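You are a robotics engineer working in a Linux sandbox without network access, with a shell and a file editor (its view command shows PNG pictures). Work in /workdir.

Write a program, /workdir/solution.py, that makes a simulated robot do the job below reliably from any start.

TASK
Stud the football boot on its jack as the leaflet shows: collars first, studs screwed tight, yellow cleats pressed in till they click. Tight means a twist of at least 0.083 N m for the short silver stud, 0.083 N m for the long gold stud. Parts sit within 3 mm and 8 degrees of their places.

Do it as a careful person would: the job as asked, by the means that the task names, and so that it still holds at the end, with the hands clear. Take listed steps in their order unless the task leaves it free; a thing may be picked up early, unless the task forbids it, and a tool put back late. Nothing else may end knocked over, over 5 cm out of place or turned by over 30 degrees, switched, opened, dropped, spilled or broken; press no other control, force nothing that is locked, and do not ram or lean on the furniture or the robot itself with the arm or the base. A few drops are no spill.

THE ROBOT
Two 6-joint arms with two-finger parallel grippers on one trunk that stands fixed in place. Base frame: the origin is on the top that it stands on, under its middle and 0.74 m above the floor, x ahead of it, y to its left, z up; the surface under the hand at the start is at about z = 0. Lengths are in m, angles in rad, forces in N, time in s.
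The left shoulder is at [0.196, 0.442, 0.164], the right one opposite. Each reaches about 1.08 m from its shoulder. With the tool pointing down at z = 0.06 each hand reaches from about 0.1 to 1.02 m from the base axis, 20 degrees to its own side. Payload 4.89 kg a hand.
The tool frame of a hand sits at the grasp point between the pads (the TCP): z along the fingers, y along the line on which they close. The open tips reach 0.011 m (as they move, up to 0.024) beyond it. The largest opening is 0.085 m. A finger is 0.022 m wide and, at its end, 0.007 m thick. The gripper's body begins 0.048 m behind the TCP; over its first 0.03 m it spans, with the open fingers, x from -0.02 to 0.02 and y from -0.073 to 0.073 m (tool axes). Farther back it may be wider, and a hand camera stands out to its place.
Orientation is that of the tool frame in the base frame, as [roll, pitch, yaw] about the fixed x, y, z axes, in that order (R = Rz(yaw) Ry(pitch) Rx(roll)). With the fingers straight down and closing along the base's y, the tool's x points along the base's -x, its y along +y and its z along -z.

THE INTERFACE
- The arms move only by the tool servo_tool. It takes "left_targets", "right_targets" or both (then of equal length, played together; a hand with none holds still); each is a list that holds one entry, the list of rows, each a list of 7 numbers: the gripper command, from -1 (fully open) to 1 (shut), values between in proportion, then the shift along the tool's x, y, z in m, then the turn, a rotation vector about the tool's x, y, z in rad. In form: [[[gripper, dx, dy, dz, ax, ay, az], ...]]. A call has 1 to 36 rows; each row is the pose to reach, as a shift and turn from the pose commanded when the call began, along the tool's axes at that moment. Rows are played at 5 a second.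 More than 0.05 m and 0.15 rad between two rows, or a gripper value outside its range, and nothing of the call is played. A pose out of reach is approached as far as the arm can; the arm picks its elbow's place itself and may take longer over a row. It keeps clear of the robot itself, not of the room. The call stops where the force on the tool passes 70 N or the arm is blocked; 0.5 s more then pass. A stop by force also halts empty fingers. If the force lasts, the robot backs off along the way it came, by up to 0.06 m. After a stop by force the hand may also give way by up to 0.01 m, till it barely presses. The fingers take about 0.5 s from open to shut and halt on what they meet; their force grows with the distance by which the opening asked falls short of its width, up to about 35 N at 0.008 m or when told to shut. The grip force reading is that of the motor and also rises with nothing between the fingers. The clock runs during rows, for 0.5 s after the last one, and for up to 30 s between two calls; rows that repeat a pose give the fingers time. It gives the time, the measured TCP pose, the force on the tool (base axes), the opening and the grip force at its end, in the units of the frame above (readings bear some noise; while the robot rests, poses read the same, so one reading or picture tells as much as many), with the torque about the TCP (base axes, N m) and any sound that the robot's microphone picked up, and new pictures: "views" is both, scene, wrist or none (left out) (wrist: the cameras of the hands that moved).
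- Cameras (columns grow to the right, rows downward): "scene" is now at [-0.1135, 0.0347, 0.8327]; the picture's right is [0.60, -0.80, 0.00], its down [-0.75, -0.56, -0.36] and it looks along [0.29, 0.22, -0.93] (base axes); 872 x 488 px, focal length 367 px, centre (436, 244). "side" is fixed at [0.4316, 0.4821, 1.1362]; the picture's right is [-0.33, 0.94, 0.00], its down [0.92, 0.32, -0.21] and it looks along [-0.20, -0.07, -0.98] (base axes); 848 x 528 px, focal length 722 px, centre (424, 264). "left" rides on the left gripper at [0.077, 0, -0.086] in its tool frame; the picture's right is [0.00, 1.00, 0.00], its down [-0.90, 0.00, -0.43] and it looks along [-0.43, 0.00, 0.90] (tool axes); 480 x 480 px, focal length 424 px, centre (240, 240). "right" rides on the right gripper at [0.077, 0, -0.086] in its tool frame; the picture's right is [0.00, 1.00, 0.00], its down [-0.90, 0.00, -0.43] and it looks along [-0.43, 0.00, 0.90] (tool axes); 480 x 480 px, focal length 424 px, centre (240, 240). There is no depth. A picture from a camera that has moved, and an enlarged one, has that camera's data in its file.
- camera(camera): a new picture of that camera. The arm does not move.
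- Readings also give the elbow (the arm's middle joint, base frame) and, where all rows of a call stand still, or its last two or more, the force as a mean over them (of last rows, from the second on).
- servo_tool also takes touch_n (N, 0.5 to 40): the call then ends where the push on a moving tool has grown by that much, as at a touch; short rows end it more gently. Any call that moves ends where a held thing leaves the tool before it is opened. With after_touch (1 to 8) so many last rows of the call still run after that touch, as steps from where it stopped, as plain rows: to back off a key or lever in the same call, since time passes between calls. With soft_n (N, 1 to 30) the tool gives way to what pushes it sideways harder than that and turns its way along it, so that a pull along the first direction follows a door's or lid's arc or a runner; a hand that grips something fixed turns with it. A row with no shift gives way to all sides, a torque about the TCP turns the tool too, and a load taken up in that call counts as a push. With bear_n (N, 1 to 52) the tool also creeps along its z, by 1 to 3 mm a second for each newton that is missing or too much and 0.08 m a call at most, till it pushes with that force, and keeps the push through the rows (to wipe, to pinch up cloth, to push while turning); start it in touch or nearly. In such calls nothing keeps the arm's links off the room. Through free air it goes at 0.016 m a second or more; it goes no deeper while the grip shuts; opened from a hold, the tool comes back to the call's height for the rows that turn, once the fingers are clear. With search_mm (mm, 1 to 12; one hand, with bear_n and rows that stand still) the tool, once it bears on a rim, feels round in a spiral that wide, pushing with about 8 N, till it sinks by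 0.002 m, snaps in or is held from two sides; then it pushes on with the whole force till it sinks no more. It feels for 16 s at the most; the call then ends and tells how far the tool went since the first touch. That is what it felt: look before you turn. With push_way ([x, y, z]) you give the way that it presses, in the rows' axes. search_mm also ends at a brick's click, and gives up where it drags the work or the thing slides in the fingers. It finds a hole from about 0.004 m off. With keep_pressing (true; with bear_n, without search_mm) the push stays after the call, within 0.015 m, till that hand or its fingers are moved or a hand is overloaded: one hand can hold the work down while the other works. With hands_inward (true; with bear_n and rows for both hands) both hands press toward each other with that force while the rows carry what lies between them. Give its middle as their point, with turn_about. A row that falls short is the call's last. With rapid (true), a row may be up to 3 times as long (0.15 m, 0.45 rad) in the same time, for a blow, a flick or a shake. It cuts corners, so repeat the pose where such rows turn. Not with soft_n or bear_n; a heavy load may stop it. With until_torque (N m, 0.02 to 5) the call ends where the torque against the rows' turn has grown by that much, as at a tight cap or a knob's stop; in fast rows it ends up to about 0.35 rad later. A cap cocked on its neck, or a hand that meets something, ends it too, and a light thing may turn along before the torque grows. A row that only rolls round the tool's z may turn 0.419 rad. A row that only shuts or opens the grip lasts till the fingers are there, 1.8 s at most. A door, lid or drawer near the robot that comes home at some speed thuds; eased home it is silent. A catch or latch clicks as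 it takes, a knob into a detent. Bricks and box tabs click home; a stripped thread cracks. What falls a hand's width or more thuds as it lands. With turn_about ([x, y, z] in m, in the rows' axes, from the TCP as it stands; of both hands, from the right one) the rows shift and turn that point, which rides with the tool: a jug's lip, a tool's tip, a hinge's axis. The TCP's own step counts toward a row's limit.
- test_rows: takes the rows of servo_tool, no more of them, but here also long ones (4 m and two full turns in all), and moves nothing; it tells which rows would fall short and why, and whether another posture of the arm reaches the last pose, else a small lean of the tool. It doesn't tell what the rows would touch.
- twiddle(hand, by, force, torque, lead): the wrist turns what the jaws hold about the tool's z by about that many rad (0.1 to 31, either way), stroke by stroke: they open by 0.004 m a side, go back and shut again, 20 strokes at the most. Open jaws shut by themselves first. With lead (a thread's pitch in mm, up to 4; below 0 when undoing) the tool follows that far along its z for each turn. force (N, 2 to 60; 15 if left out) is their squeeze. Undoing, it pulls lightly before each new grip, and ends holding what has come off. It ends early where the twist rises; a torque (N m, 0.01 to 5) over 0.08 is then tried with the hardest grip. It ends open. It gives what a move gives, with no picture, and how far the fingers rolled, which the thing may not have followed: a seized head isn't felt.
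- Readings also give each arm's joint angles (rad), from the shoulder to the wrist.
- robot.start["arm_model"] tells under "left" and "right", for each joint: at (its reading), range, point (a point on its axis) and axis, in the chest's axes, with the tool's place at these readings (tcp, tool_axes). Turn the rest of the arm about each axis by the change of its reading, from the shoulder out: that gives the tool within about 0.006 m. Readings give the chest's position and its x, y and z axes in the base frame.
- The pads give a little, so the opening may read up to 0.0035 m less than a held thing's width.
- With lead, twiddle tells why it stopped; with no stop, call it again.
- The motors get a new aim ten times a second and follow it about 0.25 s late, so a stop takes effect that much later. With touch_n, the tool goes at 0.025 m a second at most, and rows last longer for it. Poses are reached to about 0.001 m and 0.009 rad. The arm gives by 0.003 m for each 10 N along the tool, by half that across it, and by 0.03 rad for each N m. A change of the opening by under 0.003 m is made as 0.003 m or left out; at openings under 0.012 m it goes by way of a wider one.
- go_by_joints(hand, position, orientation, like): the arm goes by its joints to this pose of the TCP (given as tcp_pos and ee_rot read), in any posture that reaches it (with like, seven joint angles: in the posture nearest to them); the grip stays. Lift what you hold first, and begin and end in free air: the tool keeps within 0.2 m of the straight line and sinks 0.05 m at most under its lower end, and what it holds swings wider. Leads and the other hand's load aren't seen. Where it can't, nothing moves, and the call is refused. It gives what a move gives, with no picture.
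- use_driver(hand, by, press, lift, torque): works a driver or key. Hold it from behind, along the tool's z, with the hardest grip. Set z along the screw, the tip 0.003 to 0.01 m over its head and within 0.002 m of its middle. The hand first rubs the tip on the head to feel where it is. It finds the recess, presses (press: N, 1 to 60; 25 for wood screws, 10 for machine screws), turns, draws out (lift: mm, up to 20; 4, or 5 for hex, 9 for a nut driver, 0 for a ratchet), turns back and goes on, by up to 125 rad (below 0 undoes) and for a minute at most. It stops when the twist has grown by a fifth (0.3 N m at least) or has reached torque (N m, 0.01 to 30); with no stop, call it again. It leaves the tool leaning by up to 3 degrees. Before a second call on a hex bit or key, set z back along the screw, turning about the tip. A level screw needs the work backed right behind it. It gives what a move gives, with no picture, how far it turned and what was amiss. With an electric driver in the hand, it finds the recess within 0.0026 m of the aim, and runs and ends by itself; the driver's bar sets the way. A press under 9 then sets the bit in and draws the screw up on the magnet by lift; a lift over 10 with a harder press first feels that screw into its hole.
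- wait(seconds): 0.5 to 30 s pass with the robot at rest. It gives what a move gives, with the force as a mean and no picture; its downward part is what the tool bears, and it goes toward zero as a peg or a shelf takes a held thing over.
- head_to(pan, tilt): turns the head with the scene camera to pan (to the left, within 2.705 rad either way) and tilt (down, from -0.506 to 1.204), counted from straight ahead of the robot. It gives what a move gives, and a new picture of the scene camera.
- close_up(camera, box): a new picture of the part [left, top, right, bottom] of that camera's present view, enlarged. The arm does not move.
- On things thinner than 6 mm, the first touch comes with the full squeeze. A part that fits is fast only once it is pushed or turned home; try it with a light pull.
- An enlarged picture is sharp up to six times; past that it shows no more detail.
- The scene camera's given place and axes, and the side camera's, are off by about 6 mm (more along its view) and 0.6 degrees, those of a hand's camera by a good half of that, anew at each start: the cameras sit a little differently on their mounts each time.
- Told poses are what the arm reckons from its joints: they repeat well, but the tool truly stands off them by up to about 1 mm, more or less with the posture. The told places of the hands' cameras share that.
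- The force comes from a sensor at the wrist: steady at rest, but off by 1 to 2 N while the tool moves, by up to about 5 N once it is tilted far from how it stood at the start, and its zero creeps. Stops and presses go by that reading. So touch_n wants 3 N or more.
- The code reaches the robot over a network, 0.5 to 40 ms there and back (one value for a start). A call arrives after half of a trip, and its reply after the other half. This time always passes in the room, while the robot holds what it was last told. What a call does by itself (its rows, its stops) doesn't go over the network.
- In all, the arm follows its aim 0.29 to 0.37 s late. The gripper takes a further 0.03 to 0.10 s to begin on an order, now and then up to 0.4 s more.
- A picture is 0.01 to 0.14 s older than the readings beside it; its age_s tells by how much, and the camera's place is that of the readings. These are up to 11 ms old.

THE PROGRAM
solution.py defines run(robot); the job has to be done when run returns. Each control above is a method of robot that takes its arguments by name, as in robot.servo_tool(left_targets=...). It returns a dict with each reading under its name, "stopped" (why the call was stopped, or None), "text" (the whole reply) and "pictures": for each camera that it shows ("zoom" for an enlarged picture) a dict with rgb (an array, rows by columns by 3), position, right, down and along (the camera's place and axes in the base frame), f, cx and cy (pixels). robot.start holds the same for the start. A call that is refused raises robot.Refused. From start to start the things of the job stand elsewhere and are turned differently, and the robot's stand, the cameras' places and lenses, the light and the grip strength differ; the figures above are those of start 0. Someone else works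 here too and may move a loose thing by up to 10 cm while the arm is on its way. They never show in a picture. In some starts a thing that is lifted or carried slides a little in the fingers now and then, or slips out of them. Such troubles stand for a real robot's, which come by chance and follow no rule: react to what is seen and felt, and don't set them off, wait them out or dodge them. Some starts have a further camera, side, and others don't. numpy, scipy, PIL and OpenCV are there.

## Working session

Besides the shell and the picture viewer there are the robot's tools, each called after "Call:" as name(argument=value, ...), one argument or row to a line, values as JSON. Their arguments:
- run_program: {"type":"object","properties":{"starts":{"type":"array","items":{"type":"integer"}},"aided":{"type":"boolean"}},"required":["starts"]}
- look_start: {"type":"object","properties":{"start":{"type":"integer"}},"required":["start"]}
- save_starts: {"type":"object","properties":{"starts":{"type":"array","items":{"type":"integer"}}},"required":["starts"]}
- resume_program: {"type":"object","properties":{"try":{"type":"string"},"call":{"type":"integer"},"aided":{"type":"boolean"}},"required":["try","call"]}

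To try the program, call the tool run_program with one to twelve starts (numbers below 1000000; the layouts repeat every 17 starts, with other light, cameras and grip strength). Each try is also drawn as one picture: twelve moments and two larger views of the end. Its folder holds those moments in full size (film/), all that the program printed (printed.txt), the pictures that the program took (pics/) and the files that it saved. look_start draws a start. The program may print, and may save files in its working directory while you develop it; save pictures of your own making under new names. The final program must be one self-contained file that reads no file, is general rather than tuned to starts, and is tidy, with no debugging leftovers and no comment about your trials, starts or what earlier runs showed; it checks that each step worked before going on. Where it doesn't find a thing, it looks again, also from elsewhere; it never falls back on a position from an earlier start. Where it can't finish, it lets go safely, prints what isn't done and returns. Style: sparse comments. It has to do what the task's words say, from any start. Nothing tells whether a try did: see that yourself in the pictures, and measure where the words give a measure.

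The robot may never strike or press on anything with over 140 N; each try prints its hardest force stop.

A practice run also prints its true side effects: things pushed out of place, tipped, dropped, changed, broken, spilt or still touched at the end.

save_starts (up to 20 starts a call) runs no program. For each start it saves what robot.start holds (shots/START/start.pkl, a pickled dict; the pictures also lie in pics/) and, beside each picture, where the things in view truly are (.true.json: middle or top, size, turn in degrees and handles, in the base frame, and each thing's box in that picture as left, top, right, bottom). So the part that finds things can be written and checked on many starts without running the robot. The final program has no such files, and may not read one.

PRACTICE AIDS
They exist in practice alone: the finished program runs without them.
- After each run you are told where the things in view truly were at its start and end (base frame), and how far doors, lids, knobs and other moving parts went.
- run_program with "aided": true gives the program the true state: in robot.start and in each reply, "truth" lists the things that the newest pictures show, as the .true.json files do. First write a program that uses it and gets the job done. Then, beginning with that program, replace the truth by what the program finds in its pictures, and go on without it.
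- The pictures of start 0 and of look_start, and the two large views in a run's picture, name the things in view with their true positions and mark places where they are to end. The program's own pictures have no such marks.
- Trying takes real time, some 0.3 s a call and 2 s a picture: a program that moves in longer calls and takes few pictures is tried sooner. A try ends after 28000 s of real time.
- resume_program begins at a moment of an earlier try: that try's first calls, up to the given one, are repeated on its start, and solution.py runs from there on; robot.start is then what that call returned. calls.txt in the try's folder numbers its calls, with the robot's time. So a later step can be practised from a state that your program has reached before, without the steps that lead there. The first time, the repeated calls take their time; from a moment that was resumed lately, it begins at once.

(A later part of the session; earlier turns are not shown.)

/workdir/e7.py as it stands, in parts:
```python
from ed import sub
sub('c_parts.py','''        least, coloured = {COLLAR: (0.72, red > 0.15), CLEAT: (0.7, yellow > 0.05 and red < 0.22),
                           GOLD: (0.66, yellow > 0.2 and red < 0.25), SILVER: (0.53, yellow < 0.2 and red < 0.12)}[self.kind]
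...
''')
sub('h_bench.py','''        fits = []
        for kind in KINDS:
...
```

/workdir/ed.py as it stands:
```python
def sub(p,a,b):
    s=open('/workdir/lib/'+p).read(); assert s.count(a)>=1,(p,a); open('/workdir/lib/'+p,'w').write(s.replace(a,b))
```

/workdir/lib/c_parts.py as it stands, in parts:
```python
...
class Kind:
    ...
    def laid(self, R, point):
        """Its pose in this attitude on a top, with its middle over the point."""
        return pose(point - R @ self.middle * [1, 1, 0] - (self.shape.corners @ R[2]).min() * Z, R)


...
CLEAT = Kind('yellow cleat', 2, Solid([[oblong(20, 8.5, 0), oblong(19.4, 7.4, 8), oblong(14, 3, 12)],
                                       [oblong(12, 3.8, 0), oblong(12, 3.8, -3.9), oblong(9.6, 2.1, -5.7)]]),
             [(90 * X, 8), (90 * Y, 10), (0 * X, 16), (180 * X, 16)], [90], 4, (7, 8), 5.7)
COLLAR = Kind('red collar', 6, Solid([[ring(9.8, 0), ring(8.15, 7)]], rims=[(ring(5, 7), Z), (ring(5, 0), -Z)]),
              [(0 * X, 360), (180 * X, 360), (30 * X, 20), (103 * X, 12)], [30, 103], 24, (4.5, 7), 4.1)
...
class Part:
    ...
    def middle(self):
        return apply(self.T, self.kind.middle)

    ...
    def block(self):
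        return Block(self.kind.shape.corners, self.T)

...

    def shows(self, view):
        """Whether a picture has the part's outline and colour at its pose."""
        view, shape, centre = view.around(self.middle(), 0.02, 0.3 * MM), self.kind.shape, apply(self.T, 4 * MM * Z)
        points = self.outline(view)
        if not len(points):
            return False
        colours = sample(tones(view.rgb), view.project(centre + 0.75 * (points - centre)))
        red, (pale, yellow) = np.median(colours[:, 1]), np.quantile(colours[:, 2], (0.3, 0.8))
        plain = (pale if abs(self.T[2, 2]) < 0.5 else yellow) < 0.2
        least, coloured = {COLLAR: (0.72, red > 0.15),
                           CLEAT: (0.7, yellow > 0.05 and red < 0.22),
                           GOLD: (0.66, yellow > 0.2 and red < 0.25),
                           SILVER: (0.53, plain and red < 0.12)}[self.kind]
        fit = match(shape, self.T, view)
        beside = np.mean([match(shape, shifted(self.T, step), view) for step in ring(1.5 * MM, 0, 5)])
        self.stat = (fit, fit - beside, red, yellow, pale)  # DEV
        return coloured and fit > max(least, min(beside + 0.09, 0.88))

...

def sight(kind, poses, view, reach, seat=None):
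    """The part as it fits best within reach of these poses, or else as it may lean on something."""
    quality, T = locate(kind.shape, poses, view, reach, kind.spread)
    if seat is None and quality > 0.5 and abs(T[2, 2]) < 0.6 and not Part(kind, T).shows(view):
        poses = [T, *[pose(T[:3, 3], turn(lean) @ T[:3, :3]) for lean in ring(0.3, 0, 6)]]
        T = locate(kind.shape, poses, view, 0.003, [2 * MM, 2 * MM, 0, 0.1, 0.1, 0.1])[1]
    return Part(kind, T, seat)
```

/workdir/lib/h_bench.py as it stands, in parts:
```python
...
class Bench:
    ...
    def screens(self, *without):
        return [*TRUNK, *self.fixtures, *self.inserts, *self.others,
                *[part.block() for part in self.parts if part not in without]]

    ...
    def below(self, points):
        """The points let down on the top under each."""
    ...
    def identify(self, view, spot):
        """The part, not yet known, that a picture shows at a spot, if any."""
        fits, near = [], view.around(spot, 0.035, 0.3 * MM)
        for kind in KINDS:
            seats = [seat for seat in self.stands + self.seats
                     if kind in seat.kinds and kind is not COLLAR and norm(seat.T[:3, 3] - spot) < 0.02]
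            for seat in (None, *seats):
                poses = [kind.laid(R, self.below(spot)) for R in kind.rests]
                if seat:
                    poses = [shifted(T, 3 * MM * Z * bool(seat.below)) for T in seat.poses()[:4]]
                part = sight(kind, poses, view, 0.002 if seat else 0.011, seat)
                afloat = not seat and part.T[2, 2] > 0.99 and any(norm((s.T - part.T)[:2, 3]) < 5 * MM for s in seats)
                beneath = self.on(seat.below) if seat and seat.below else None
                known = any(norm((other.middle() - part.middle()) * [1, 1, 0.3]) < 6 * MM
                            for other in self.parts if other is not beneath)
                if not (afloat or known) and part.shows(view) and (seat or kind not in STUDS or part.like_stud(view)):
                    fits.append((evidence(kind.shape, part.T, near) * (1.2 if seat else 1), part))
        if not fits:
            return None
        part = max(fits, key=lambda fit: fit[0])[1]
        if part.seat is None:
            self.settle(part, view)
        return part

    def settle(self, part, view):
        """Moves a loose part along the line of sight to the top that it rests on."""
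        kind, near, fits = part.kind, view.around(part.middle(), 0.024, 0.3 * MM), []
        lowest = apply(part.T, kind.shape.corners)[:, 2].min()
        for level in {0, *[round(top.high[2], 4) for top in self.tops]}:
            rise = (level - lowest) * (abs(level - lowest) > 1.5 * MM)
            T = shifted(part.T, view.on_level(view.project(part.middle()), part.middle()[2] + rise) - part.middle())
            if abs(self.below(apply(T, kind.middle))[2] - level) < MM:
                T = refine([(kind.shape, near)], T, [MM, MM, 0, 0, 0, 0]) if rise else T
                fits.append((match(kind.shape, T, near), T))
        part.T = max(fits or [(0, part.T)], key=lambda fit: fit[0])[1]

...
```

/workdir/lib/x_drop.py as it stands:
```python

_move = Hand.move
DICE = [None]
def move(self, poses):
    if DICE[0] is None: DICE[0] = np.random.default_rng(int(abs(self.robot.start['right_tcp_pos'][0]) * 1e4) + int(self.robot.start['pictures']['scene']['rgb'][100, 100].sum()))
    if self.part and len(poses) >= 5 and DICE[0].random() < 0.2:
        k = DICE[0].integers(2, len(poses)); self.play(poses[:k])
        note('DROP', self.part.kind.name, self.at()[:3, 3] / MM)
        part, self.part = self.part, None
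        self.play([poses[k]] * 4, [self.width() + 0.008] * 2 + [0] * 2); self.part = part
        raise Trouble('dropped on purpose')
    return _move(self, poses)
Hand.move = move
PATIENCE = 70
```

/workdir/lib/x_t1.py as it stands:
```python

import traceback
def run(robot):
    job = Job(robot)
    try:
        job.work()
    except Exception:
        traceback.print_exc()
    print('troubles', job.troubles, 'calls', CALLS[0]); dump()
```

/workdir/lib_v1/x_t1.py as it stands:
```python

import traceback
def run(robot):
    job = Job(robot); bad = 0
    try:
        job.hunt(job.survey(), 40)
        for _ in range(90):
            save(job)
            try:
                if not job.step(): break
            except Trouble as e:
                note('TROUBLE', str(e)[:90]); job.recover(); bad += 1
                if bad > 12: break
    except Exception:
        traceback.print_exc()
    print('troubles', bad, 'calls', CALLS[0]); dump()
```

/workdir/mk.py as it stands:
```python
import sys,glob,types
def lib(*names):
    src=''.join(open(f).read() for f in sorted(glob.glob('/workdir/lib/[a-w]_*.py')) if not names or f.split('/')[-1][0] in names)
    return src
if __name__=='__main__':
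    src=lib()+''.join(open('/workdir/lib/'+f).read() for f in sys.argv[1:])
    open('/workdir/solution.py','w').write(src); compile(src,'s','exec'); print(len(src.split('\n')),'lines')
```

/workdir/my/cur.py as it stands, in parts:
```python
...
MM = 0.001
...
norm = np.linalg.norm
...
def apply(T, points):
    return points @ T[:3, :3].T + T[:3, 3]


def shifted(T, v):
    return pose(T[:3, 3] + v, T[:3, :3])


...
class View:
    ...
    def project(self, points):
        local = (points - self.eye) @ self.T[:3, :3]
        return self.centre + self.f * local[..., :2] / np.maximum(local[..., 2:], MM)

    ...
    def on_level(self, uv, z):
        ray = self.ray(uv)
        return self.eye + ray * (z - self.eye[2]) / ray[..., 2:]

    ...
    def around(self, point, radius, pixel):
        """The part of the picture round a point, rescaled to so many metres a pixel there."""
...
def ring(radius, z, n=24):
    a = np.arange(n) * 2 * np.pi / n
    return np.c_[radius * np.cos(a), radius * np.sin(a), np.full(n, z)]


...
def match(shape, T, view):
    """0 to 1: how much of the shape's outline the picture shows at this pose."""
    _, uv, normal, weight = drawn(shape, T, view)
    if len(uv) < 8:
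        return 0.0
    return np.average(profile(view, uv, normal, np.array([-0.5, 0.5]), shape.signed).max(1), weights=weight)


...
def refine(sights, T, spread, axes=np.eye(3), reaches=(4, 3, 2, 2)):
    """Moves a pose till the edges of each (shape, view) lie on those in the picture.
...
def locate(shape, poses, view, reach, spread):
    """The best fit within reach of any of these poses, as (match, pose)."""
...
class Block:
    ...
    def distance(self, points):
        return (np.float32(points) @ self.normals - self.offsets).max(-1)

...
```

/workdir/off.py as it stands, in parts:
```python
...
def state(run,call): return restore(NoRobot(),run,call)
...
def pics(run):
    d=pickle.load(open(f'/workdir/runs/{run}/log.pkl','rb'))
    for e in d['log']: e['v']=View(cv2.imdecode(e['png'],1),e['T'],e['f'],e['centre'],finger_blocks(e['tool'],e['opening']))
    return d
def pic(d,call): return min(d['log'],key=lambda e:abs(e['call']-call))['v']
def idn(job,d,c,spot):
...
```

```bash
cd /workdir && python3 - <<'E'
from ed import sub
sub('c_parts.py', '''    def shows(self, view):
''', '''    def shows(self, view, doubt=0.0):
''')
sub('c_parts.py', "return coloured and fit > max(least, min(beside + 0.09, 0.88))", "return coloured and fit - doubt > max(least, min(beside + 0.09, 0.88))")
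sub('c_parts.py', '''def sight(kind, poses, view, reach, seat=None):''', '''def sight(kind, poses, view, reach, seat=None, doubt=0.0):''')
sub('c_parts.py', '''        T = locate(kind.shape, poses, view, 0.003, [2 * MM, 2 * MM, 0, 0.1, 0.1, 0.1])[1]
    return Part(kind, T, seat)''', '''        leaning = Part(kind, locate(kind.shape, poses, view, 0.003, [2 * MM, 2 * MM, 0, 0.1, 0.1, 0.1])[1])
        if leaning.shows(view, doubt):
            return leaning
    return Part(kind, T, seat)''')
sub('h_bench.py', "part = sight(kind, poses, view, 0.002 if seat else 0.011, seat)", "part = sight(kind, poses, view, 0.002 if seat else 0.011, seat, 0.07)")
E
awk '$1>=365 && $1<=385' runs/036_start71/notes.txt | cut -c1-150
cat > dg.py <<'E'
from off import *
d=pics('036_start71'); job=state('036_start71',277); b=job.bench
print(b.holder.round(3), [(t.low.round(3),t.high.round(3)) for t in b.tops[:1]])
print([(t['name'],t['centre'],t['tilt'],t['yaw']) for e in d['log'] if e['call']==281 for t in e['truth'] if 'cleat' in t['name'] or 'holder' in t['name']])
v=pic(d,281); v.screens+=b.screens()
T=locate(CLEAT.shape,[CLEAT.laid(R,np.array([.4358,-.1946,0])) for R in CLEAT.rests],v,.011,CLEAT.spread)[1]
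p=Part(CLEAT,T); near=v.around(p.middle(),.024,.3*MM)
for rise in (0,4,8,12,16,20):
    U=shifted(T, v.on_level(v.project(p.middle()), p.middle()[2]+rise*MM)-p.middle()); U=refine([(CLEAT.shape,near)],U,[MM,MM,0,0,0,0])
    m=apply(U,CLEAT.middle); print(rise, match(CLEAT.shape,U,near).round(3),(m/MM).round(1), b.below(m)[2], (b.tops[0].distance(apply(U,CLEAT.shape.corners)).min()/MM).round(1))
E
python3 dg.py
```

```text
370 STATE  t 711.80 MB 272
370 --- yellow cleat [435.2,-196.9,4.3] relay 0
370 TROUBLE a yellow cleat is out of reach
370 STATE  t 711.80 MB 272
375 found yellow  [435.3,-197.,4.3] lean 90.00 False
382 STATE  t 746.60 MB 272
382 --- yellow cleat [435.3,-197.,4.3] relay 0
382 TROUBLE a yellow cleat is out of reach
382 STATE  t 746.60 MB 272
[[ 1.    -0.001 -0.     0.345]
 [ 0.001  1.     0.    -0.24 ]
 [ 0.    -0.     1.     0.   ]
 [ 0.     0.     0.     1.   ]] [(array([ 0.255, -0.32 ,  0.   ]), array([ 0.435, -0.16 ,  0.016]))]
[('yellow cleat', [0.406, -0.215, 0.019], 0, -90.0), ('yellow cleat', [0.435, -0.196, 0.02], 91, 158.0)]
0 0.823 [ 436.1 -194.2    4.3] 0.0 -6.6
4 0.857 [ 435.9 -194.8    8.3] 0.0 -6.8
8 0.849 [ 435.4 -195.7   12.3] 0.0 -7.2
12 0.865 [ 435.2 -196.1   16.3] 0.0 -3.5
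16 0.869 [ 435.1 -196.5   20.3] 0.0 0.0
20 0.865 [ 434.9 -197.1   24.3] 0.0 4.0
```

```bash
cd /workdir && python3 - <<'E'
from ed import sub
sub('h_bench.py', "if abs(self.below(apply(T, kind.middle))[2] - level) < MM:", "if abs(self.below(apply(T, kind.middle) + ring(2 * MM, 0, 6))[:, 2].max() - level) < MM:")
E
(timeout 560 python3 dg2.py 036_start71 > my/dg_71.txt 2>&1 &) ; timeout 560 python3 dg2.py 036_start67 > my/dg_67.txt 2>&1; sleep 5; cut -c1-230 my/dg_71.txt my/dg_67.txt
```

```text
036_start71 375 now None was yellow [435.3,-197.,4.3] true ('yellow cleat', [0.435, -0.196, 0.02], 91)
036_start67 74 now None was short s [445.,221.4,17.5] true ('yellow cleat', [0.49, 0.2, 0.004], 91)
036_start67 413 now ('red collar', array([530., 381.,   8.]), np.float64(0.88), False, array([0.73, 0.12, 0.73, 0.4 , 0.37])) was None true ('red stud collar', [0.531, 0.383, 0.004], 0)
036_start67 414 now ('red collar', array([528., 382.,   8.]), np.float64(0.85), False, array([0.79, 0.16, 0.73, 0.42, 0.38])) was None true ('red stud collar', [0.531, 0.383, 0.004], 0)
036_start67 72 looks 36 found 3 odd
```

```bash
cd /workdir && awk '$1>=70 && $1<=76' runs/036_start67/notes.txt | cut -c1-150; grep "445\.\|44[3-7]\.[0-9]*,22" runs/036_start67/notes.txt | head -5 | cut -c1-150
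cat > dg.py <<'E'
from off import *
import glob
for run,c,spot in (('036_start67',74,(.447,.2224,.014)),('036_start71',375,(.4373,-.196,.006))):
    st=sorted(int(f.split('_')[-1][:-4]) for f in glob.glob(f'runs/{run}/state_*.pkl'))
    d=pics(run); job=state(run,st[6]); job.bench.parts=[]
    e=min(d['log'],key=lambda e:abs(e['call']-c)); print(e['call'],[(t['name'][:8],t['centre'],t['tilt']) for t in e['truth'] if 'stud' in t['name'] or 'cleat' in t['name']])
    idn(job,d,c,np.array(spot))
    cv2.imwrite(f'my/v{c}.png',e['v'].rgb[...,::-1])
cv2.imwrite('my/a.png',np.hstack([cv2.imread('my/v74.png'),cv2.imread('my/v375.png')]))
E
python3 dg.py | cut -c1-250
```

```text
71 found yellow  [442.4,125.5,4.3] lean 90.00 False
73 found yellow  [490.,199.6,4.3] lean 90.00 False
74 found short s [445.,221.4,17.5] lean 90.00 False
76 found short s [318.5,212.1,6.5] lean 90.00 False
74 found short s [445.,221.4,17.5] lean 90.00 False
212 --- short silver stud [445.,221.4,17.5] relay 0
74 [('red stud', [0.335, 0.44, 0.02], 0), ('red stud', [0.335, 0.49, 0.02], 0), ('red stud', [0.351, 0.527, 0.012], 0), ('red stud', [0.395, 0.441, 0.02], 0), ('red stud', [0.376, 0.487, 0.012], 0), ('red stud', [0.395, 0.54, 0.02], 0), ('short si', 
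74 red coll False False False [0.66 0.11 0.03 0.09 0.06] [439.4 232.3  15.9] 0.81 34.6
74 short si False False False [0.77 0.06 0.03 0.09 0.07] [443.1 228.1  21.6] 1.0 72.5
74 long gol False False False [0.76 0.12 0.03 0.09 0.07] [442.  227.8  21.6] 1.0 60.0
74 yellow c False False False [ 0.52  0.07 -0.03  0.08  0.05] [447.4 228.3  23. ] -1.0 27.2
375 [('red stud', [0.285, 0.19, 0.02], 0), ('red stud', [0.284, 0.241, 0.02], 0), ('red stud', [0.285, 0.29, 0.02], 0), ('red stud', [0.328, 0.186, 0.012], 0), ('red stud', [0.326, 0.234, 0.012], 0), ('red stud', [0.342, 0.277, 0.016], 33), ('short s
375 red coll False False False [0.6  0.1  0.06 0.41 0.37] [ 435.8 -195.6    0. ] 0.98 22.8
375 short si False False False [0.47 0.1  0.07 0.57 0.38] [ 433.9 -192.    10.6] 1.0 10.9
375 long gol False False False [0.54 0.13 0.06 0.4  0.36] [ 434.4 -199.4    6.5] 0.0 17.3
375 yellow c False False False 0 [ 438.7 -197.7    4.3] 0.0 35.8
```

View /workdir/my/a.png

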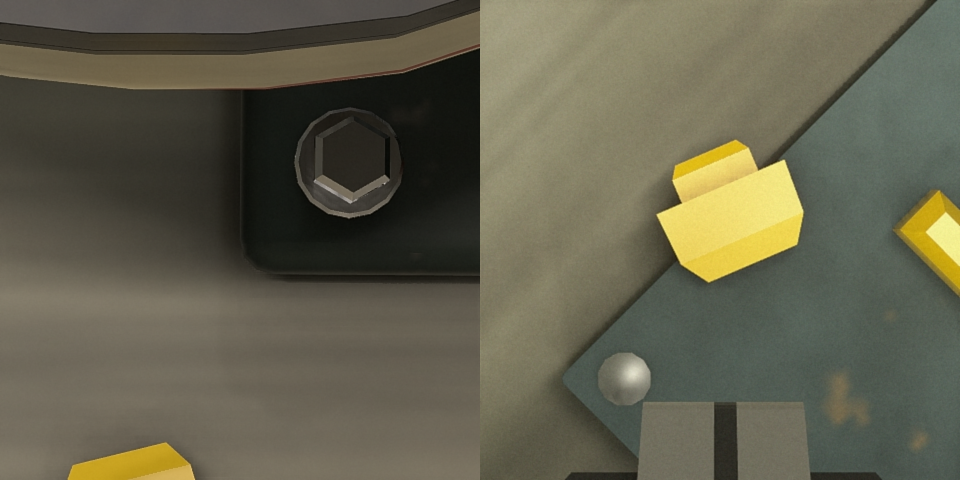

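```bash
cd /workdir && awk '$1>=210 && $1<=232' runs/036_start67/notes.txt | cut -c1-150; grep -n "def log\|CALLS\|'call'" lib/x_dev.py | head; cat > dg.py <<'E'
from off import *
d=pics('036_start67')
for e in d['log']:
    if 68<=e['call']<=78: print(e['call'],e['box'],(e['v'].on_level(np.array([240.,240]),.014)/MM).round(), [(t['name'][:8],t['centre']) for t in e['truth'] if 'silver' in t['name']])
E
python3 dg.py | cut -c1-250
```

```text
212 recheck yellow  [87.,25.,9.,59.] [0.6,0.3,-0.] 3.44
212 STATE  t 401.10 MB 261
212 --- short silver stud [445.,221.4,17.5] relay 0
215 recheck short s [53.,10.,-5.,6.] [1.6,-0.,0.] 7.40
215 TROUBLE a short silver stud is not where it should be
216 STATE  t 422.70 MB 261
228 STATE  t 448.70 MB 261
228 --- short silver stud [318.5,212.1,6.5] relay 0
231 recheck short s [69.,25.,-0.,7.] [0.1,0.4,0.] 0.21
4:LOG = []; TAG = ['']; LAST_REPLY = [None]; CALLS = [0]; TRACE = []
10:            CALLS[0] += 1; LAST_REPLY[0] = r = f(**a)
11:            TRACE.append(dict(n=CALLS[0], name=k, args=a, reply={q: v for q, v in r.items() if q not in ('pictures', 'truth')}, tag=TAG[0])); return r
20:                    opening=self.width(), box=box, t=self.reading['time'], call=CALLS[0], truth=LAST_REPLY[0].get('truth')))
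35:    with open('notes.txt', 'a') as f: f.write('%d %s\n' % (CALLS[0], line))
48:    with open('state_%d.pkl' % CALLS[0], 'wb') as f: Pk(f).dump(job)
51:    u = Uk(open('/workdir/runs/%s/state_%d.pkl' % (run, call), 'rb')); u.robot = Spy(robot); CALLS[0] = call
69 [187. 183. 297. 294.] [430. -99.  14.] [('short si', [0.429, -0.095, 0.006]), ('short si', [0.228, -0.001, 0.006]), ('short si', [0.303, -0.113, 0.006]), ('short si', [0.319, 0.213, 0.006])]
71 [187. 182. 298. 293.] [442. 128.  14.] [('short si', [0.429, -0.095, 0.006]), ('short si', [0.228, -0.001, 0.006]), ('short si', [0.303, -0.113, 0.006]), ('short si', [0.319, 0.213, 0.006])]
73 [187. 182. 298. 293.] [487. 199.  14.] [('short si', [0.429, -0.095, 0.006]), ('short si', [0.228, -0.001, 0.006]), ('short si', [0.303, -0.113, 0.006]), ('short si', [0.319, 0.213, 0.006])]
74 [213. 123. 324. 234.] [451. 214.  14.] [('short si', [0.429, -0.095, 0.006]), ('short si', [0.228, -0.001, 0.006]), ('short si', [0.303, -0.113, 0.006]), ('short si', [0.319, 0.213, 0.006])]
76 [187. 182. 297. 292.] [316. 209.  14.] [('short si', [0.429, -0.095, 0.006]), ('short si', [0.228, -0.001, 0.006]), ('short si', [0.303, -0.113, 0.006]), ('short si', [0.319, 0.213, 0.006])]
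78 [187. 182. 298. 293.] [218.  54.  14.] [('short si', [0.429, -0.095, 0.006]), ('short si', [0.228, -0.001, 0.006]), ('short si', [0.303, -0.113, 0.006]), ('short si', [0.319, 0.213, 0.006])]
```

```bash
cd /workdir && python3 - <<'E'
from ed import sub
sub('c_parts.py', "def shows(self, view, doubt=0.0):", "def shows(self, view):")
sub('c_parts.py', "fit - doubt > max(", "fit > max(")
sub('c_parts.py', '''def sight(kind, poses, view, reach, seat=None, doubt=0.0):
    """The part as it fits best within reach of these poses, or else as it may lean on something."""''', '''def sight(kind, poses, view, reach, seat=None, sure=0.64):
    """The part as it fits best within reach of these poses, or else, with a sure match, as it leans on something."""''')
sub('c_parts.py', '''        leaning = Part(kind, locate(kind.shape, poses, view, 0.003, [2 * MM, 2 * MM, 0, 0.1, 0.1, 0.1])[1])
        if leaning.shows(view, doubt):
            return leaning
''', '''        quality, leaning = locate(kind.shape, poses, view, 0.003, [2 * MM, 2 * MM, 0, 0.1, 0.1, 0.1])
        T = leaning if quality > sure else T
''')
sub('h_bench.py', "0.011, seat, 0.07)", "0.011, seat, 0.77)")
sub('h_bench.py', '''        if part.seat is None:
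            self.settle(part, view)
        return part
''', '''        if part.seat is None:
            self.settle(part, view)
        core = apply(part.T, np.outer((0, 4, 8), MM * Z))
        if part.kind is COLLAR or all(block.distance(core).min() > -MM for block in self.fixtures):
            return part
        return None
''')
E
cat > dg.py <<'E'
from off import *
import glob
run='036_start67'; d=pics(run); b=state(run,212).bench
p=[p for p in b.parts if norm(p.middle()-np.array([.445,.2214,.0175]))<.002][0]
print([ (block.distance(apply(p.T, np.outer((0, 4, 8), MM * Z)))/MM).round(1) for block in b.fixtures if block.distance(p.middle()[None]).min()<.01])
for run in ('036_start67','036_start71','036_start70','036_start64'):
  for f in sorted(glob.glob(f'runs/{run}/state_*.pkl'))[::3]:
    b=state(run,int(f.split('_')[-1][:-4])).bench
    for p in b.parts if b else []:
        m=min(block.distance(apply(p.T, np.outer((0, 4, 8), MM * Z))).min() for block in b.fixtures)
        if p.kind is not COLLAR and m<-.3*MM: print(run,f[-8:],p.kind.name,(p.middle()/MM).round(),bool(p.seat),round(m/MM,1))
E
python3 dg.py | cut -c1-200 | awk '{k=$1 $3 $4 $5 $6 $7; if(!(k in s)){s[k]=1; print}}' | head -20; sed -n '/^class Block/,/^class Heap/p' lib/d_space.py
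```

```text
[array([0.5, 4.4, 8.2], dtype=float32), array([6.5, 6.5, 6.5], dtype=float32)]
036_start67 1184.pkl yellow cleat [455.  35.  19.] True -0.6
036_start67 1184.pkl yellow cleat [455. -15.  19.] True -0.5
036_start67 _346.pkl long gold stud [334.  60.  18.] True -0.5
036_start71 1230.pkl yellow cleat [ 436. -197.    4.] False -3.5
036_start71 _299.pkl yellow cleat [ 436. -195.    4.] False -3.3
class Block:
    """A convex obstacle: the hull of some corners, grown by a margin."""

    def __init__(self, corners, T=np.eye(4), margin=0.0):
        hull = ConvexHull(corners)
        corners = apply(T, hull.points[hull.vertices])
        normals = np.unique(np.vstack([WAYS, hull.equations[:, :3]]).round(4), axis=0) @ T[:3, :3].T
        self.normals, self.offsets = np.float32(normals.T), np.float32((corners @ normals.T).max(0) + margin)
        self.low, self.high = corners.min(0) - margin, corners.max(0) + margin

    def distance(self, points):
        return (np.float32(points) @ self.normals - self.offsets).max(-1)

    def trim(self, points):
        """Pulls in the face just behind which these points lie, as they are known to be outside."""
        heights = (points @ self.normals - self.offsets).min(0)
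        if -7 * MM < heights.max() < 0:
            self.offsets[heights.argmax()] += heights.max()

    def hides(self, points, eye):
        hidden, rays, middle = np.zeros(len(points), bool), points - eye, (self.low + self.high) / 2 - eye
        share = (rays @ middle / (rays * rays).sum(1)).clip(0, 1)
        near = norm(share[:, None] * rays - middle, axis=1) < norm(self.high - self.low) / 2
        start, end = (np.float32(p) @ self.normals - self.offsets for p in (points[near], eye))
        t, entering = start / (start - end + np.float32(1e-12)), end < start
        hidden[near] = np.where(entering, t, 0).max(1).clip(0) < np.where(entering, 1, t).min(1).clip(None, 1)
        return hidden


class Heap(Block):
```

```bash
cd /workdir && python3 - <<'E'
from ed import sub
sub('h_bench.py', '''        if part.seat is None:
            self.settle(part, view)
        core = apply(part.T, np.outer((0, 4, 8), MM * Z))
        if part.kind is COLLAR or all(block.distance(core).min() > -MM for block in self.fixtures):
            return part
        return None
''', '''        if part.seat is None:
            self.settle(part, view)
            axis = apply(part.T, np.outer((-0.7 * part.kind.depth, 0, 8 * MM), Z))
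            if part.kind is not COLLAR and any(block.distance(axis).min() < -MM for block in self.fixtures):
                return None
        return part
''')
E
sed -i 's/np.outer((0, 4, 8), MM \* Z)/np.outer((-0.7 * p.kind.depth, 0, 8 * MM), Z)/g; s/if p.kind is not COLLAR and m/if p.kind is not COLLAR and not p.seat and m/' dg.py
sed -i "s/for run in ('036_start67','036_start71','036_start70','036_start64'):/for run in [r[5:] for r in sorted(glob.glob('runs\/03[46]_*'))]:/" dg.py
timeout 500 python3 dg.py 2>&1 | cut -c1-200 | awk '{k=$1 $3 $4 $5 $6 $7; if(!(k in s)){s[k]=1; print}}' | head -20
```

```text
[array([-1.5,  0.5,  8.2], dtype=float32), array([6.5, 6.5, 6.5], dtype=float32)]
036_start67 _133.pkl short silver stud [445. 221.  17.] False -1.5
036_start71 1230.pkl yellow cleat [ 436. -197.    4.] False -3.5
036_start71 _299.pkl yellow cleat [ 436. -195.    4.] False -3.3
```

```bash
cd /workdir && python3 mk.py x_dev.py x_drop.py x_t1.py && python3 -c "import solution"
```

```text
2056 lines
```

Call:
run_program(
  starts=[72,73,74,75,76,77],
  aided=true,
)

```text
start 72: the program ran to its end; ended at 2792 s after 1774 calls; force stops 0; side effects: none; picture: runs/037_start72/film.png
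truly, at the start (base frame, m): red stud collar middle [0.335, 0.24, 0.02], turned -90.0 degrees; red stud collar middle [0.336, 0.289, 0.02], turned -86.0 degrees; red stud collar middle [0.351, 0.34, 0.015], turned -85.0 degrees; red stud collar middle [0.373, 0.247, 0.012], turned -107.0 degrees; red stud collar middle [0.395, 0.29, 0.02], turned -90.0 degrees; red stud collar middle [0.395, 0.34, 0.02], turned -90.0 degrees; short silver stud middle [0.256, -0.211, 0.006], turned 65.0 degrees; short silver stud middle [0.243, 0.053, 0.006], turned -64.0 degrees; short silver stud middle [0.308, -0.043, 0.006], turned -49.0 degrees; short silver stud middle [0.551, -0.177, 0.006], turned -169.0 degrees; long gold stud middle [0.19, 0.082, 0.006], turned 112.0 degrees; long gold stud middle [0.53, -0.227, 0.006], turned -8.0 degrees; yellow cleat middle [0.584, -0.267, 0.004], turned -77.0 degrees; yellow cleat middle [0.471, -0.033, 0.004], turned 162.0 degrees; leaflet middle [0.619, 0.067, 0.133], turned -91.0 degrees; small brush wheel middle [0.395, -0.405, 0.017], turned -90.0 degrees
truly, at the end (base frame, m): red stud collar middle [0.388, 0.134, 0.122], turned -99.0 degrees; red stud collar middle [0.431, 0.024, 0.122], turned 175.0 degrees; red stud collar middle [0.379, 0.024, 0.122], turned -16.0 degrees; red stud collar middle [0.429, -0.026, 0.122], turned 157.0 degrees; red stud collar middle [0.385, -0.026, 0.122], turned 179.0 degrees; red stud collar middle [0.421, 0.134, 0.122], turned -98.0 degrees; short silver stud middle [0.428, -0.026, 0.125], turned -158.0 degrees; short silver stud middle [0.385, -0.026, 0.125], turned -158.0 degrees; short silver stud middle [0.379, 0.024, 0.125], turned 81.0 degrees; short silver stud middle [0.431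, 0.024, 0.125], turned 51.0 degrees; long gold stud middle [0.422, 0.134, 0.128], turned -159.0 degrees; long gold stud middle [0.388, 0.134, 0.128], turned -39.0 degrees; yellow cleat middle [0.409, -0.056, 0.121], turned -91.0 degrees; yellow cleat middle [0.406, -0.001, 0.121], turned -90.0 degrees
Held up: dropped on purpose
Held up: dropped on purpose
Held up: dropped on purpose
Held up: dropped on purpose
Held up: dropped on purpose
Held up: dropped on purpose
The boot is studded.
troubles 6 calls 1774

start 73: the program ran to its end; ended at 2955 s after 1730 calls; force stops 1, the hardest at 70 N; side effects: none; picture: runs/037_start73/film.png
truly, at the start (base frame, m): red stud collar middle [0.299, 0.492, 0.016], turned -88.0 degrees; red stud collar middle [0.306, 0.536, 0.012], turned -99.0 degrees; red stud collar middle [0.281, 0.576, 0.016], turned -84.0 degrees; red stud collar middle [0.345, 0.49, 0.02], turned -90.0 degrees; red stud collar middle [0.345, 0.54, 0.02], turned -90.0 degrees; red stud collar middle [0.345, 0.59, 0.02], turned -90.0 degrees; short silver stud middle [0.233, 0.265, 0.006], turned -7.0 degrees; short silver stud middle [0.464, -0.033, 0.006], turned -120.0 degrees; short silver stud middle [0.51, 0.062, 0.006], turned -178.0 degrees; short silver stud middle [0.443, 0.187, 0.006], turned -139.0 degrees; long gold stud middle [0.113, 0.045, 0.006], turned -173.0 degrees; long gold stud middle [0.409, 0.235, 0.006], turned -12.0 degrees; yellow cleat middle [0.397, 0.186, 0.004], turned 17.0 degrees; yellow cleat middle [0.455, 0.299, 0.004], turned 95.0 degrees; leaflet middle [0.593, 0.31, 0.133], turned -90.0 degrees; small brush wheel middle [0.345, -0.155, 0.017], turned -90.0 degrees
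truly, at the end (base frame, m): red stud collar middle [0.336, 0.224, 0.122], turned -37.0 degrees; red stud collar middle [0.381, 0.274, 0.122], turned 174.0 degrees; red stud collar middle [0.378, 0.224, 0.122], turned -83.0 degrees; red stud collar middle [0.329, 0.274, 0.122], turned -41.0 degrees; red stud collar middle [0.338, 0.384, 0.122], turned -130.0 degrees; red stud collar middle [0.372, 0.384, 0.122], turned -134.0 degrees; short silver stud middle [0.329, 0.274, 0.125], turned 48.0 degrees; short silver stud middle [0.381, 0.274, 0.125], turned -57.0 degrees; short silver stud middle [0.336, 0.224, 0.125], turned 170.0 degrees; short silver stud middle [0.379, 0.224, 0.125], turned 49.0 degrees; long gold stud middle [0.338, 0.384, 0.128], turned 65.0 degrees; long gold stud middle [0.372, 0.384, 0.128], turned 64.0 degrees; yellow cleat middle [0.356, 0.249, 0.121], turned -89.0 degrees; yellow cleat middle [0.359, 0.194, 0.121], turned -88.0 degrees
Held up: dropped on purpose
Held up: the fingers missed a yellow cleat
Held up: dropped on purpose
Held up: no free way
Held up: stopped in row 3 (left hand): the force on the tool passed its limit at 70 N (the readings are from after the stop); the commanded pose is now the measured one
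Held up: a red collar is not where it should be
Held up: dropped on purpose
Held up: dropped on purpose
Held up: dropped on purpose
Held up: dropped on purpose
Held up: a yellow cleat is not where it should be
The boot is studded.
troubles 11 calls 1730

start 74: the program ran to its end; ended at 3017 s after 1699 calls; force stops 0; side effects: none; picture: runs/037_start74/film.png
truly, at the start (base frame, m): red stud collar middle [0.306, 0.404, 0.012], turned -92.0 degrees; red stud collar middle [0.308, 0.452, 0.012], turned -97.0 degrees; red stud collar middle [0.306, 0.491, 0.012], turned -83.0 degrees; red stud collar middle [0.345, 0.39, 0.02], turned -90.0 degrees; red stud collar middle [0.345, 0.44, 0.02], turned -90.0 degrees; red stud collar middle [0.345, 0.49, 0.02], turned -90.0 degrees; short silver stud middle [0.286, 0.098, 0.006], turned 74.0 degrees; short silver stud middle [0.239, 0.127, 0.006], turned -64.0 degrees; short silver stud middle [0.135, 0.005, 0.006], turned -78.0 degrees; short silver stud middle [0.208, 0.061, 0.006], turned -43.0 degrees; long gold stud middle [0.403, 0.092, 0.006], turned -122.0 degrees; long gold stud middle [0.588, -0.049, 0.006], turned -27.0 degrees; yellow cleat middle [0.45, 0.034, 0.004], turned 79.0 degrees; yellow cleat middle [0.366, -0.156, 0.004], turned -46.0 degrees; leaflet middle [0.59, 0.219, 0.133], turned -89.0 degrees
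truly, at the end (base frame, m): red stud collar middle [0.336, 0.124, 0.122], turned 153.0 degrees; red stud collar middle [0.381, 0.174, 0.122], turned -45.0 degrees; red stud collar middle [0.379, 0.124, 0.122], turned 180.0 degrees; red stud collar middle [0.338, 0.284, 0.122], turned -55.0 degrees; red stud collar middle [0.329, 0.174, 0.122], turned 169.0 degrees; red stud collar middle [0.371, 0.284, 0.122], turned -118.0 degrees; short silver stud middle [0.379, 0.124, 0.125], turned -98.0 degrees; short silver stud middle [0.381, 0.174, 0.125], turned -24.0 degrees; short silver stud middle [0.329, 0.174, 0.125], turned 110.0 degrees; short silver stud middle [0.336, 0.124, 0.125], turned 21.0 degrees; long gold stud middle [0.372, 0.284, 0.128], turned -160.0 degrees; long gold stud middle [0.338, 0.284, 0.128], turned 24.0 degrees; yellow cleat middle [0.359, 0.094, 0.121], turned -90.0 degrees; yellow cleat middle [0.356, 0.149, 0.121], turned 90.0 degrees
Held up: stopped in row 4 (right hand): the held thing left the tool; the commanded pose is now the measured one
Held up: dropped on purpose
Held up: dropped on purpose
Held up: dropped on purpose
Held up: dropped on purpose
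Held up: dropped on purpose
Held up: dropped on purpose
Held up: dropped on purpose
Held up: dropped on purpose
Held up: dropped on purpose
Held up: dropped on purpose
Held up: dropped on purpose
The boot is studded.
troubles 12 calls 1699

start 75: the program ran to its end; ended at 3046 s after 1608 calls; force stops 0; side effects: none; picture: runs/037_start75/film.png
truly, at the start (base frame, m): red stud collar middle [0.285, 0.19, 0.02], turned -90.0 degrees; red stud collar middle [0.299, 0.235, 0.016], turned -125.0 degrees; red stud collar middle [0.305, 0.289, 0.012], turned -87.0 degrees; red stud collar middle [0.345, 0.19, 0.02], turned -90.0 degrees; red stud collar middle [0.345, 0.24, 0.02], turned -90.0 degrees; red stud collar middle [0.345, 0.29, 0.02], turned -90.0 degrees; short silver stud middle [0.212, -0.116, 0.006], turned 57.0 degrees; short silver stud middle [0.423, -0.424, 0.006], turned -72.0 degrees; short silver stud middle [0.188, -0.344, 0.006], turned -48.0 degrees; short silver stud middle [0.215, 0.014, 0.006], turned 163.0 degrees; long gold stud middle [0.125, -0.154, 0.006], turned -24.0 degrees; long gold stud middle [0.547, -0.272, 0.006], turned 92.0 degrees; yellow cleat middle [0.467, -0.204, 0.004], turned -136.0 degrees; yellow cleat middle [0.302, -0.113, 0.004], turned -85.0 degrees; leaflet middle [0.564, 0.096, 0.133], turned -93.0 degrees
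truly, at the end (base frame, m): red stud collar middle [0.338, 0.084, 0.122], turned -134.0 degrees; red stud collar middle [0.381, -0.026, 0.122], turned -14.0 degrees; red stud collar middle [0.336, -0.076, 0.122], turned -158.0 degrees; red stud collar middle [0.378, -0.076, 0.122], turned -29.0 degrees; red stud collar middle [0.372, 0.084, 0.122], turned -88.0 degrees; red stud collar middle [0.329, -0.026, 0.122], turned 4.0 degrees; short silver stud middle [0.285, -0.291, 0.016], turned -105.0 degrees; short silver stud middle [0.345, -0.24, 0.016], turned -73.0 degrees; short silver stud middle [0.345, -0.289, 0.016], turned 105.0 degrees; long gold stud middle [0.284, -0.24, 0.019], turned 105.0 degrees; long gold stud middle [0.285, -0.189, 0.019], turned -161.0 degrees; yellow cleat middle [0.405, -0.215, 0.019], turned -89.0 degrees; yellow cleat middle [0.41, -0.306, 0.026], turned 152.0 degrees
Held up: dropped on purpose
Held up: a yellow cleat is not where it should be
Held up: dropped on purpose
Held up: dropped on purpose
Held up: dropped on purpose
Held up: dropped on purpose
Held up: dropped on purpose
Held up: dropped on purpose
Held up: no free way
Held up: no free way
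Held up: dropped on purpose
Held up: no free way
Held up: dropped on purpose
Not done: 4 of 4 short silver studs, 2 of 2 long gold studs, 2 of 2 yellow cleats
troubles 13 calls 1608

start 76: the program ran to its end; ended at 2886 s after 1652 calls; force stops 0; side effects: none; picture: runs/037_start76/film.png
truly, at the start (base frame, m): red stud collar middle [0.332, 0.354, 0.016], turned -95.0 degrees; red stud collar middle [0.335, 0.39, 0.02], turned -90.0 degrees; red stud collar middle [0.348, 0.442, 0.016], turned -90.0 degrees; red stud collar middle [0.395, 0.34, 0.02], turned -90.0 degrees; red stud collar middle [0.376, 0.383, 0.012], turned -73.0 degrees; red stud collar middle [0.395, 0.44, 0.02], turned -90.0 degrees; short silver stud middle [0.209, 0.091, 0.006], turned 10.0 degrees; short silver stud middle [0.283, -0.237, 0.006], turned -43.0 degrees; short silver stud middle [0.275, -0.195, 0.006], turned 87.0 degrees; short silver stud middle [0.355, -0.189, 0.006], turned -107.0 degrees; long gold stud middle [0.223, -0.173, 0.006], turned 8.0 degrees; long gold stud middle [0.511, -0.194, 0.006], turned 165.0 degrees; yellow cleat middle [0.542, -0.016, 0.004], turned 115.0 degrees; yellow cleat middle [0.619, -0.067, 0.004], turned 152.0 degrees; leaflet middle [0.586, 0.238, 0.133], turned -97.0 degrees
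truly, at the end (base frame, m): red stud collar middle [0.386, 0.074, 0.122], turned -110.0 degrees; red stud collar middle [0.379, 0.124, 0.122], turned 40.0 degrees; red stud collar middle [0.388, 0.234, 0.122], turned -111.0 degrees; red stud collar middle [0.428, 0.074, 0.122], turned -33.0 degrees; red stud collar middle [0.431, 0.124, 0.122], turned -4.0 degrees; red stud collar middle [0.422, 0.234, 0.122], turned -128.0 degrees; short silver stud middle [0.386, 0.074, 0.125], turned 166.0 degrees; short silver stud middle [0.429, 0.074, 0.125], turned -102.0 degrees; short silver stud middle [0.431, 0.124, 0.125], turned 107.0 degrees; short silver stud middle [0.379, 0.124, 0.125], turned 80.0 degrees; long gold stud middle [0.388, 0.234, 0.128], turned 152.0 degrees; long gold stud middle [0.422, 0.234, 0.128], turned -76.0 degrees; yellow cleat middle [0.409, 0.044, 0.121], turned -89.0 degrees; yellow cleat middle [0.457, 0.102, 0.004], turned -15.0 degrees
Held up: a short silver stud is not where it should be
Held up: dropped on purpose
Held up: dropped on purpose
Held up: dropped on purpose
Held up: dropped on purpose
Held up: dropped on purpose
Held up: a yellow cleat is out of reach
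Held up: a yellow cleat is out of reach
Held up: a yellow cleat is out of reach
Not done: 1 of 2 yellow cleats
troubles 9 calls 1652

start 77: the program ran to its end; ended at 2383 s after 1428 calls; force stops 0; side effects: none; picture: runs/037_start77/film.png
truly, at the start (base frame, m): red stud collar middle [0.355, 0.395, 0.012], turned -85.0 degrees; red stud collar middle [0.335, 0.44, 0.02], turned -90.0 degrees; red stud collar middle [0.353, 0.48, 0.012], turned -86.0 degrees; red stud collar middle [0.395, 0.39, 0.02], turned -90.0 degrees; red stud collar middle [0.399, 0.453, 0.016], turned -90.0 degrees; red stud collar middle [0.395, 0.49, 0.02], turned -90.0 degrees; short silver stud middle [0.34, 0.17, 0.006], turned 163.0 degrees; short silver stud middle [0.205, -0.118, 0.006], turned 141.0 degrees; short silver stud middle [0.57, -0.094, 0.006], turned 176.0 degrees; short silver stud middle [0.209, -0.005, 0.006], turned 76.0 degrees; long gold stud middle [0.507, -0.156, 0.006], turned 1.0 degrees; long gold stud middle [0.466, 0.098, 0.006], turned -119.0 degrees; yellow cleat middle [0.512, -0.106, 0.004], turned -35.0 degrees; yellow cleat middle [0.503, -0.055, 0.004], turned 25.0 degrees; leaflet middle [0.621, 0.192, 0.133], turned -94.0 degrees
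truly, at the end (base frame, m): red stud collar middle [0.429, 0.124, 0.122], turned -24.0 degrees; red stud collar middle [0.379, 0.174, 0.122], turned -99.0 degrees; red stud collar middle [0.386, 0.124, 0.122], turned -142.0 degrees; red stud collar middle [0.388, 0.285, 0.122], turned -87.0 degrees; red stud collar middle [0.431, 0.174, 0.122], turned -84.0 degrees; red stud collar middle [0.422, 0.284, 0.122], turned -43.0 degrees; short silver stud middle [0.431, 0.174, 0.125], turned 111.0 degrees; short silver stud middle [0.386, 0.124, 0.125], turned 49.0 degrees; short silver stud middle [0.429, 0.124, 0.125], turned 64.0 degrees; short silver stud middle [0.379, 0.174, 0.125], turned 110.0 degrees; long gold stud middle [0.422, 0.284, 0.128], turned 21.0 degrees; long gold stud middle [0.388, 0.284, 0.128], turned -38.0 degrees; yellow cleat middle [0.409, 0.094, 0.121], turned -90.0 degrees; yellow cleat middle [0.406, 0.149, 0.121], turned -90.0 degrees
Held up: dropped on purpose
Held up: dropped on purpose
Held up: dropped on purpose
The boot is studded.
troubles 3 calls 1428
```

```bash
cd /workdir; grep -n "TROUBLE\|DROP" runs/037_start73/notes.txt | cut -c1-150; echo; grep -n "TROUBLE\|DROP\|searched" runs/037_start75/notes.txt | cut -c1-150; echo; grep -n "TROUBLE\|DROP\|searched" runs/037_start76/notes.txt | cut -c1-150
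```

```text
72:219 DROP yellow cleat [456.7,302.1,222.3]
73:220 TROUBLE dropped on purpose
145:351 TROUBLE the fingers missed a yellow cleat
197:443 DROP red collar [338.4,431.2,186.1]
198:444 TROUBLE dropped on purpose
227:518 TROUBLE no free way
235:530 TROUBLE stopped in row 3 (left hand): the force on the tool passed its limit at 70 N (the readings
239:534 TROUBLE a red collar is not where it should be
274:611 DROP short silver stud [297.1,122.3,115.1]
275:612 TROUBLE dropped on purpose
299:661 DROP short silver stud [376.8,238.,210.]
300:662 TROUBLE dropped on purpose
314:718 DROP short silver stud [416.3,49.3,93.7]
315:719 TROUBLE dropped on purpose
378:1037 DROP short silver stud [339.6,122.6,145.6]
379:1038 TROUBLE dropped on purpose
484:1637 TROUBLE a yellow cleat is not where it should be

41:169 DROP long gold stud [453.7,-202.,84.6]
42:170 TROUBLE dropped on purpose
48:174 TROUBLE a yellow cleat is not where it should be
55:184 DROP yellow cleat [377.8,-170.9,73.3]
56:185 TROUBLE dropped on purpose
78:227 DROP short silver stud [371.4,-181.7,159.3]
79:228 TROUBLE dropped on purpose
102:279 DROP long gold stud [536.5,-218.7,78.3]
103:280 TROUBLE dropped on purpose
142:354 DROP long gold stud [565.1,-223.2,50.4]
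143:355 TROUBLE dropped on purpose
166:394 DROP red collar [346.5,188.9,200.4]
167:395 TROUBLE dropped on purpose
242:540 DROP red collar [194.8,-40.9,135.1]
243:541 TROUBLE dropped on purpose
256:562 TROUBLE no free way
261:569 TROUBLE no free way
285:612 DROP red collar [193.1,-37.6,102.6]
286:613 TROUBLE dropped on purpose
293:625 TROUBLE no free way
325:691 DROP red collar [426.1,-122.8,159.8]
326:692 TROUBLE dropped on purpose
354:769 searched 0

41:133 TROUBLE a short silver stud is not where it should be
122:300 DROP short silver stud [282.6,27.3,72.]
123:301 TROUBLE dropped on purpose
151:366 DROP red collar [394.9,339.6,84.1]
152:367 TROUBLE dropped on purpose
198:468 DROP red collar [449.3,369.9,94.3]
199:469 TROUBLE dropped on purpose
239:656 searched 1
243:687 searched 0
384:1543 DROP yellow cleat [453.6,-65.5,76.1]
385:1544 TROUBLE dropped on purpose
419:1615 DROP yellow cleat [454.5,-65.3,201.4]
420:1616 TROUBLE dropped on purpose
428:1647 searched 0
431:1647 TROUBLE a yellow cleat is out of reach
436:1648 TROUBLE a yellow cleat is out of reach
441:1649 TROUBLE a yellow cleat is out of reach
```

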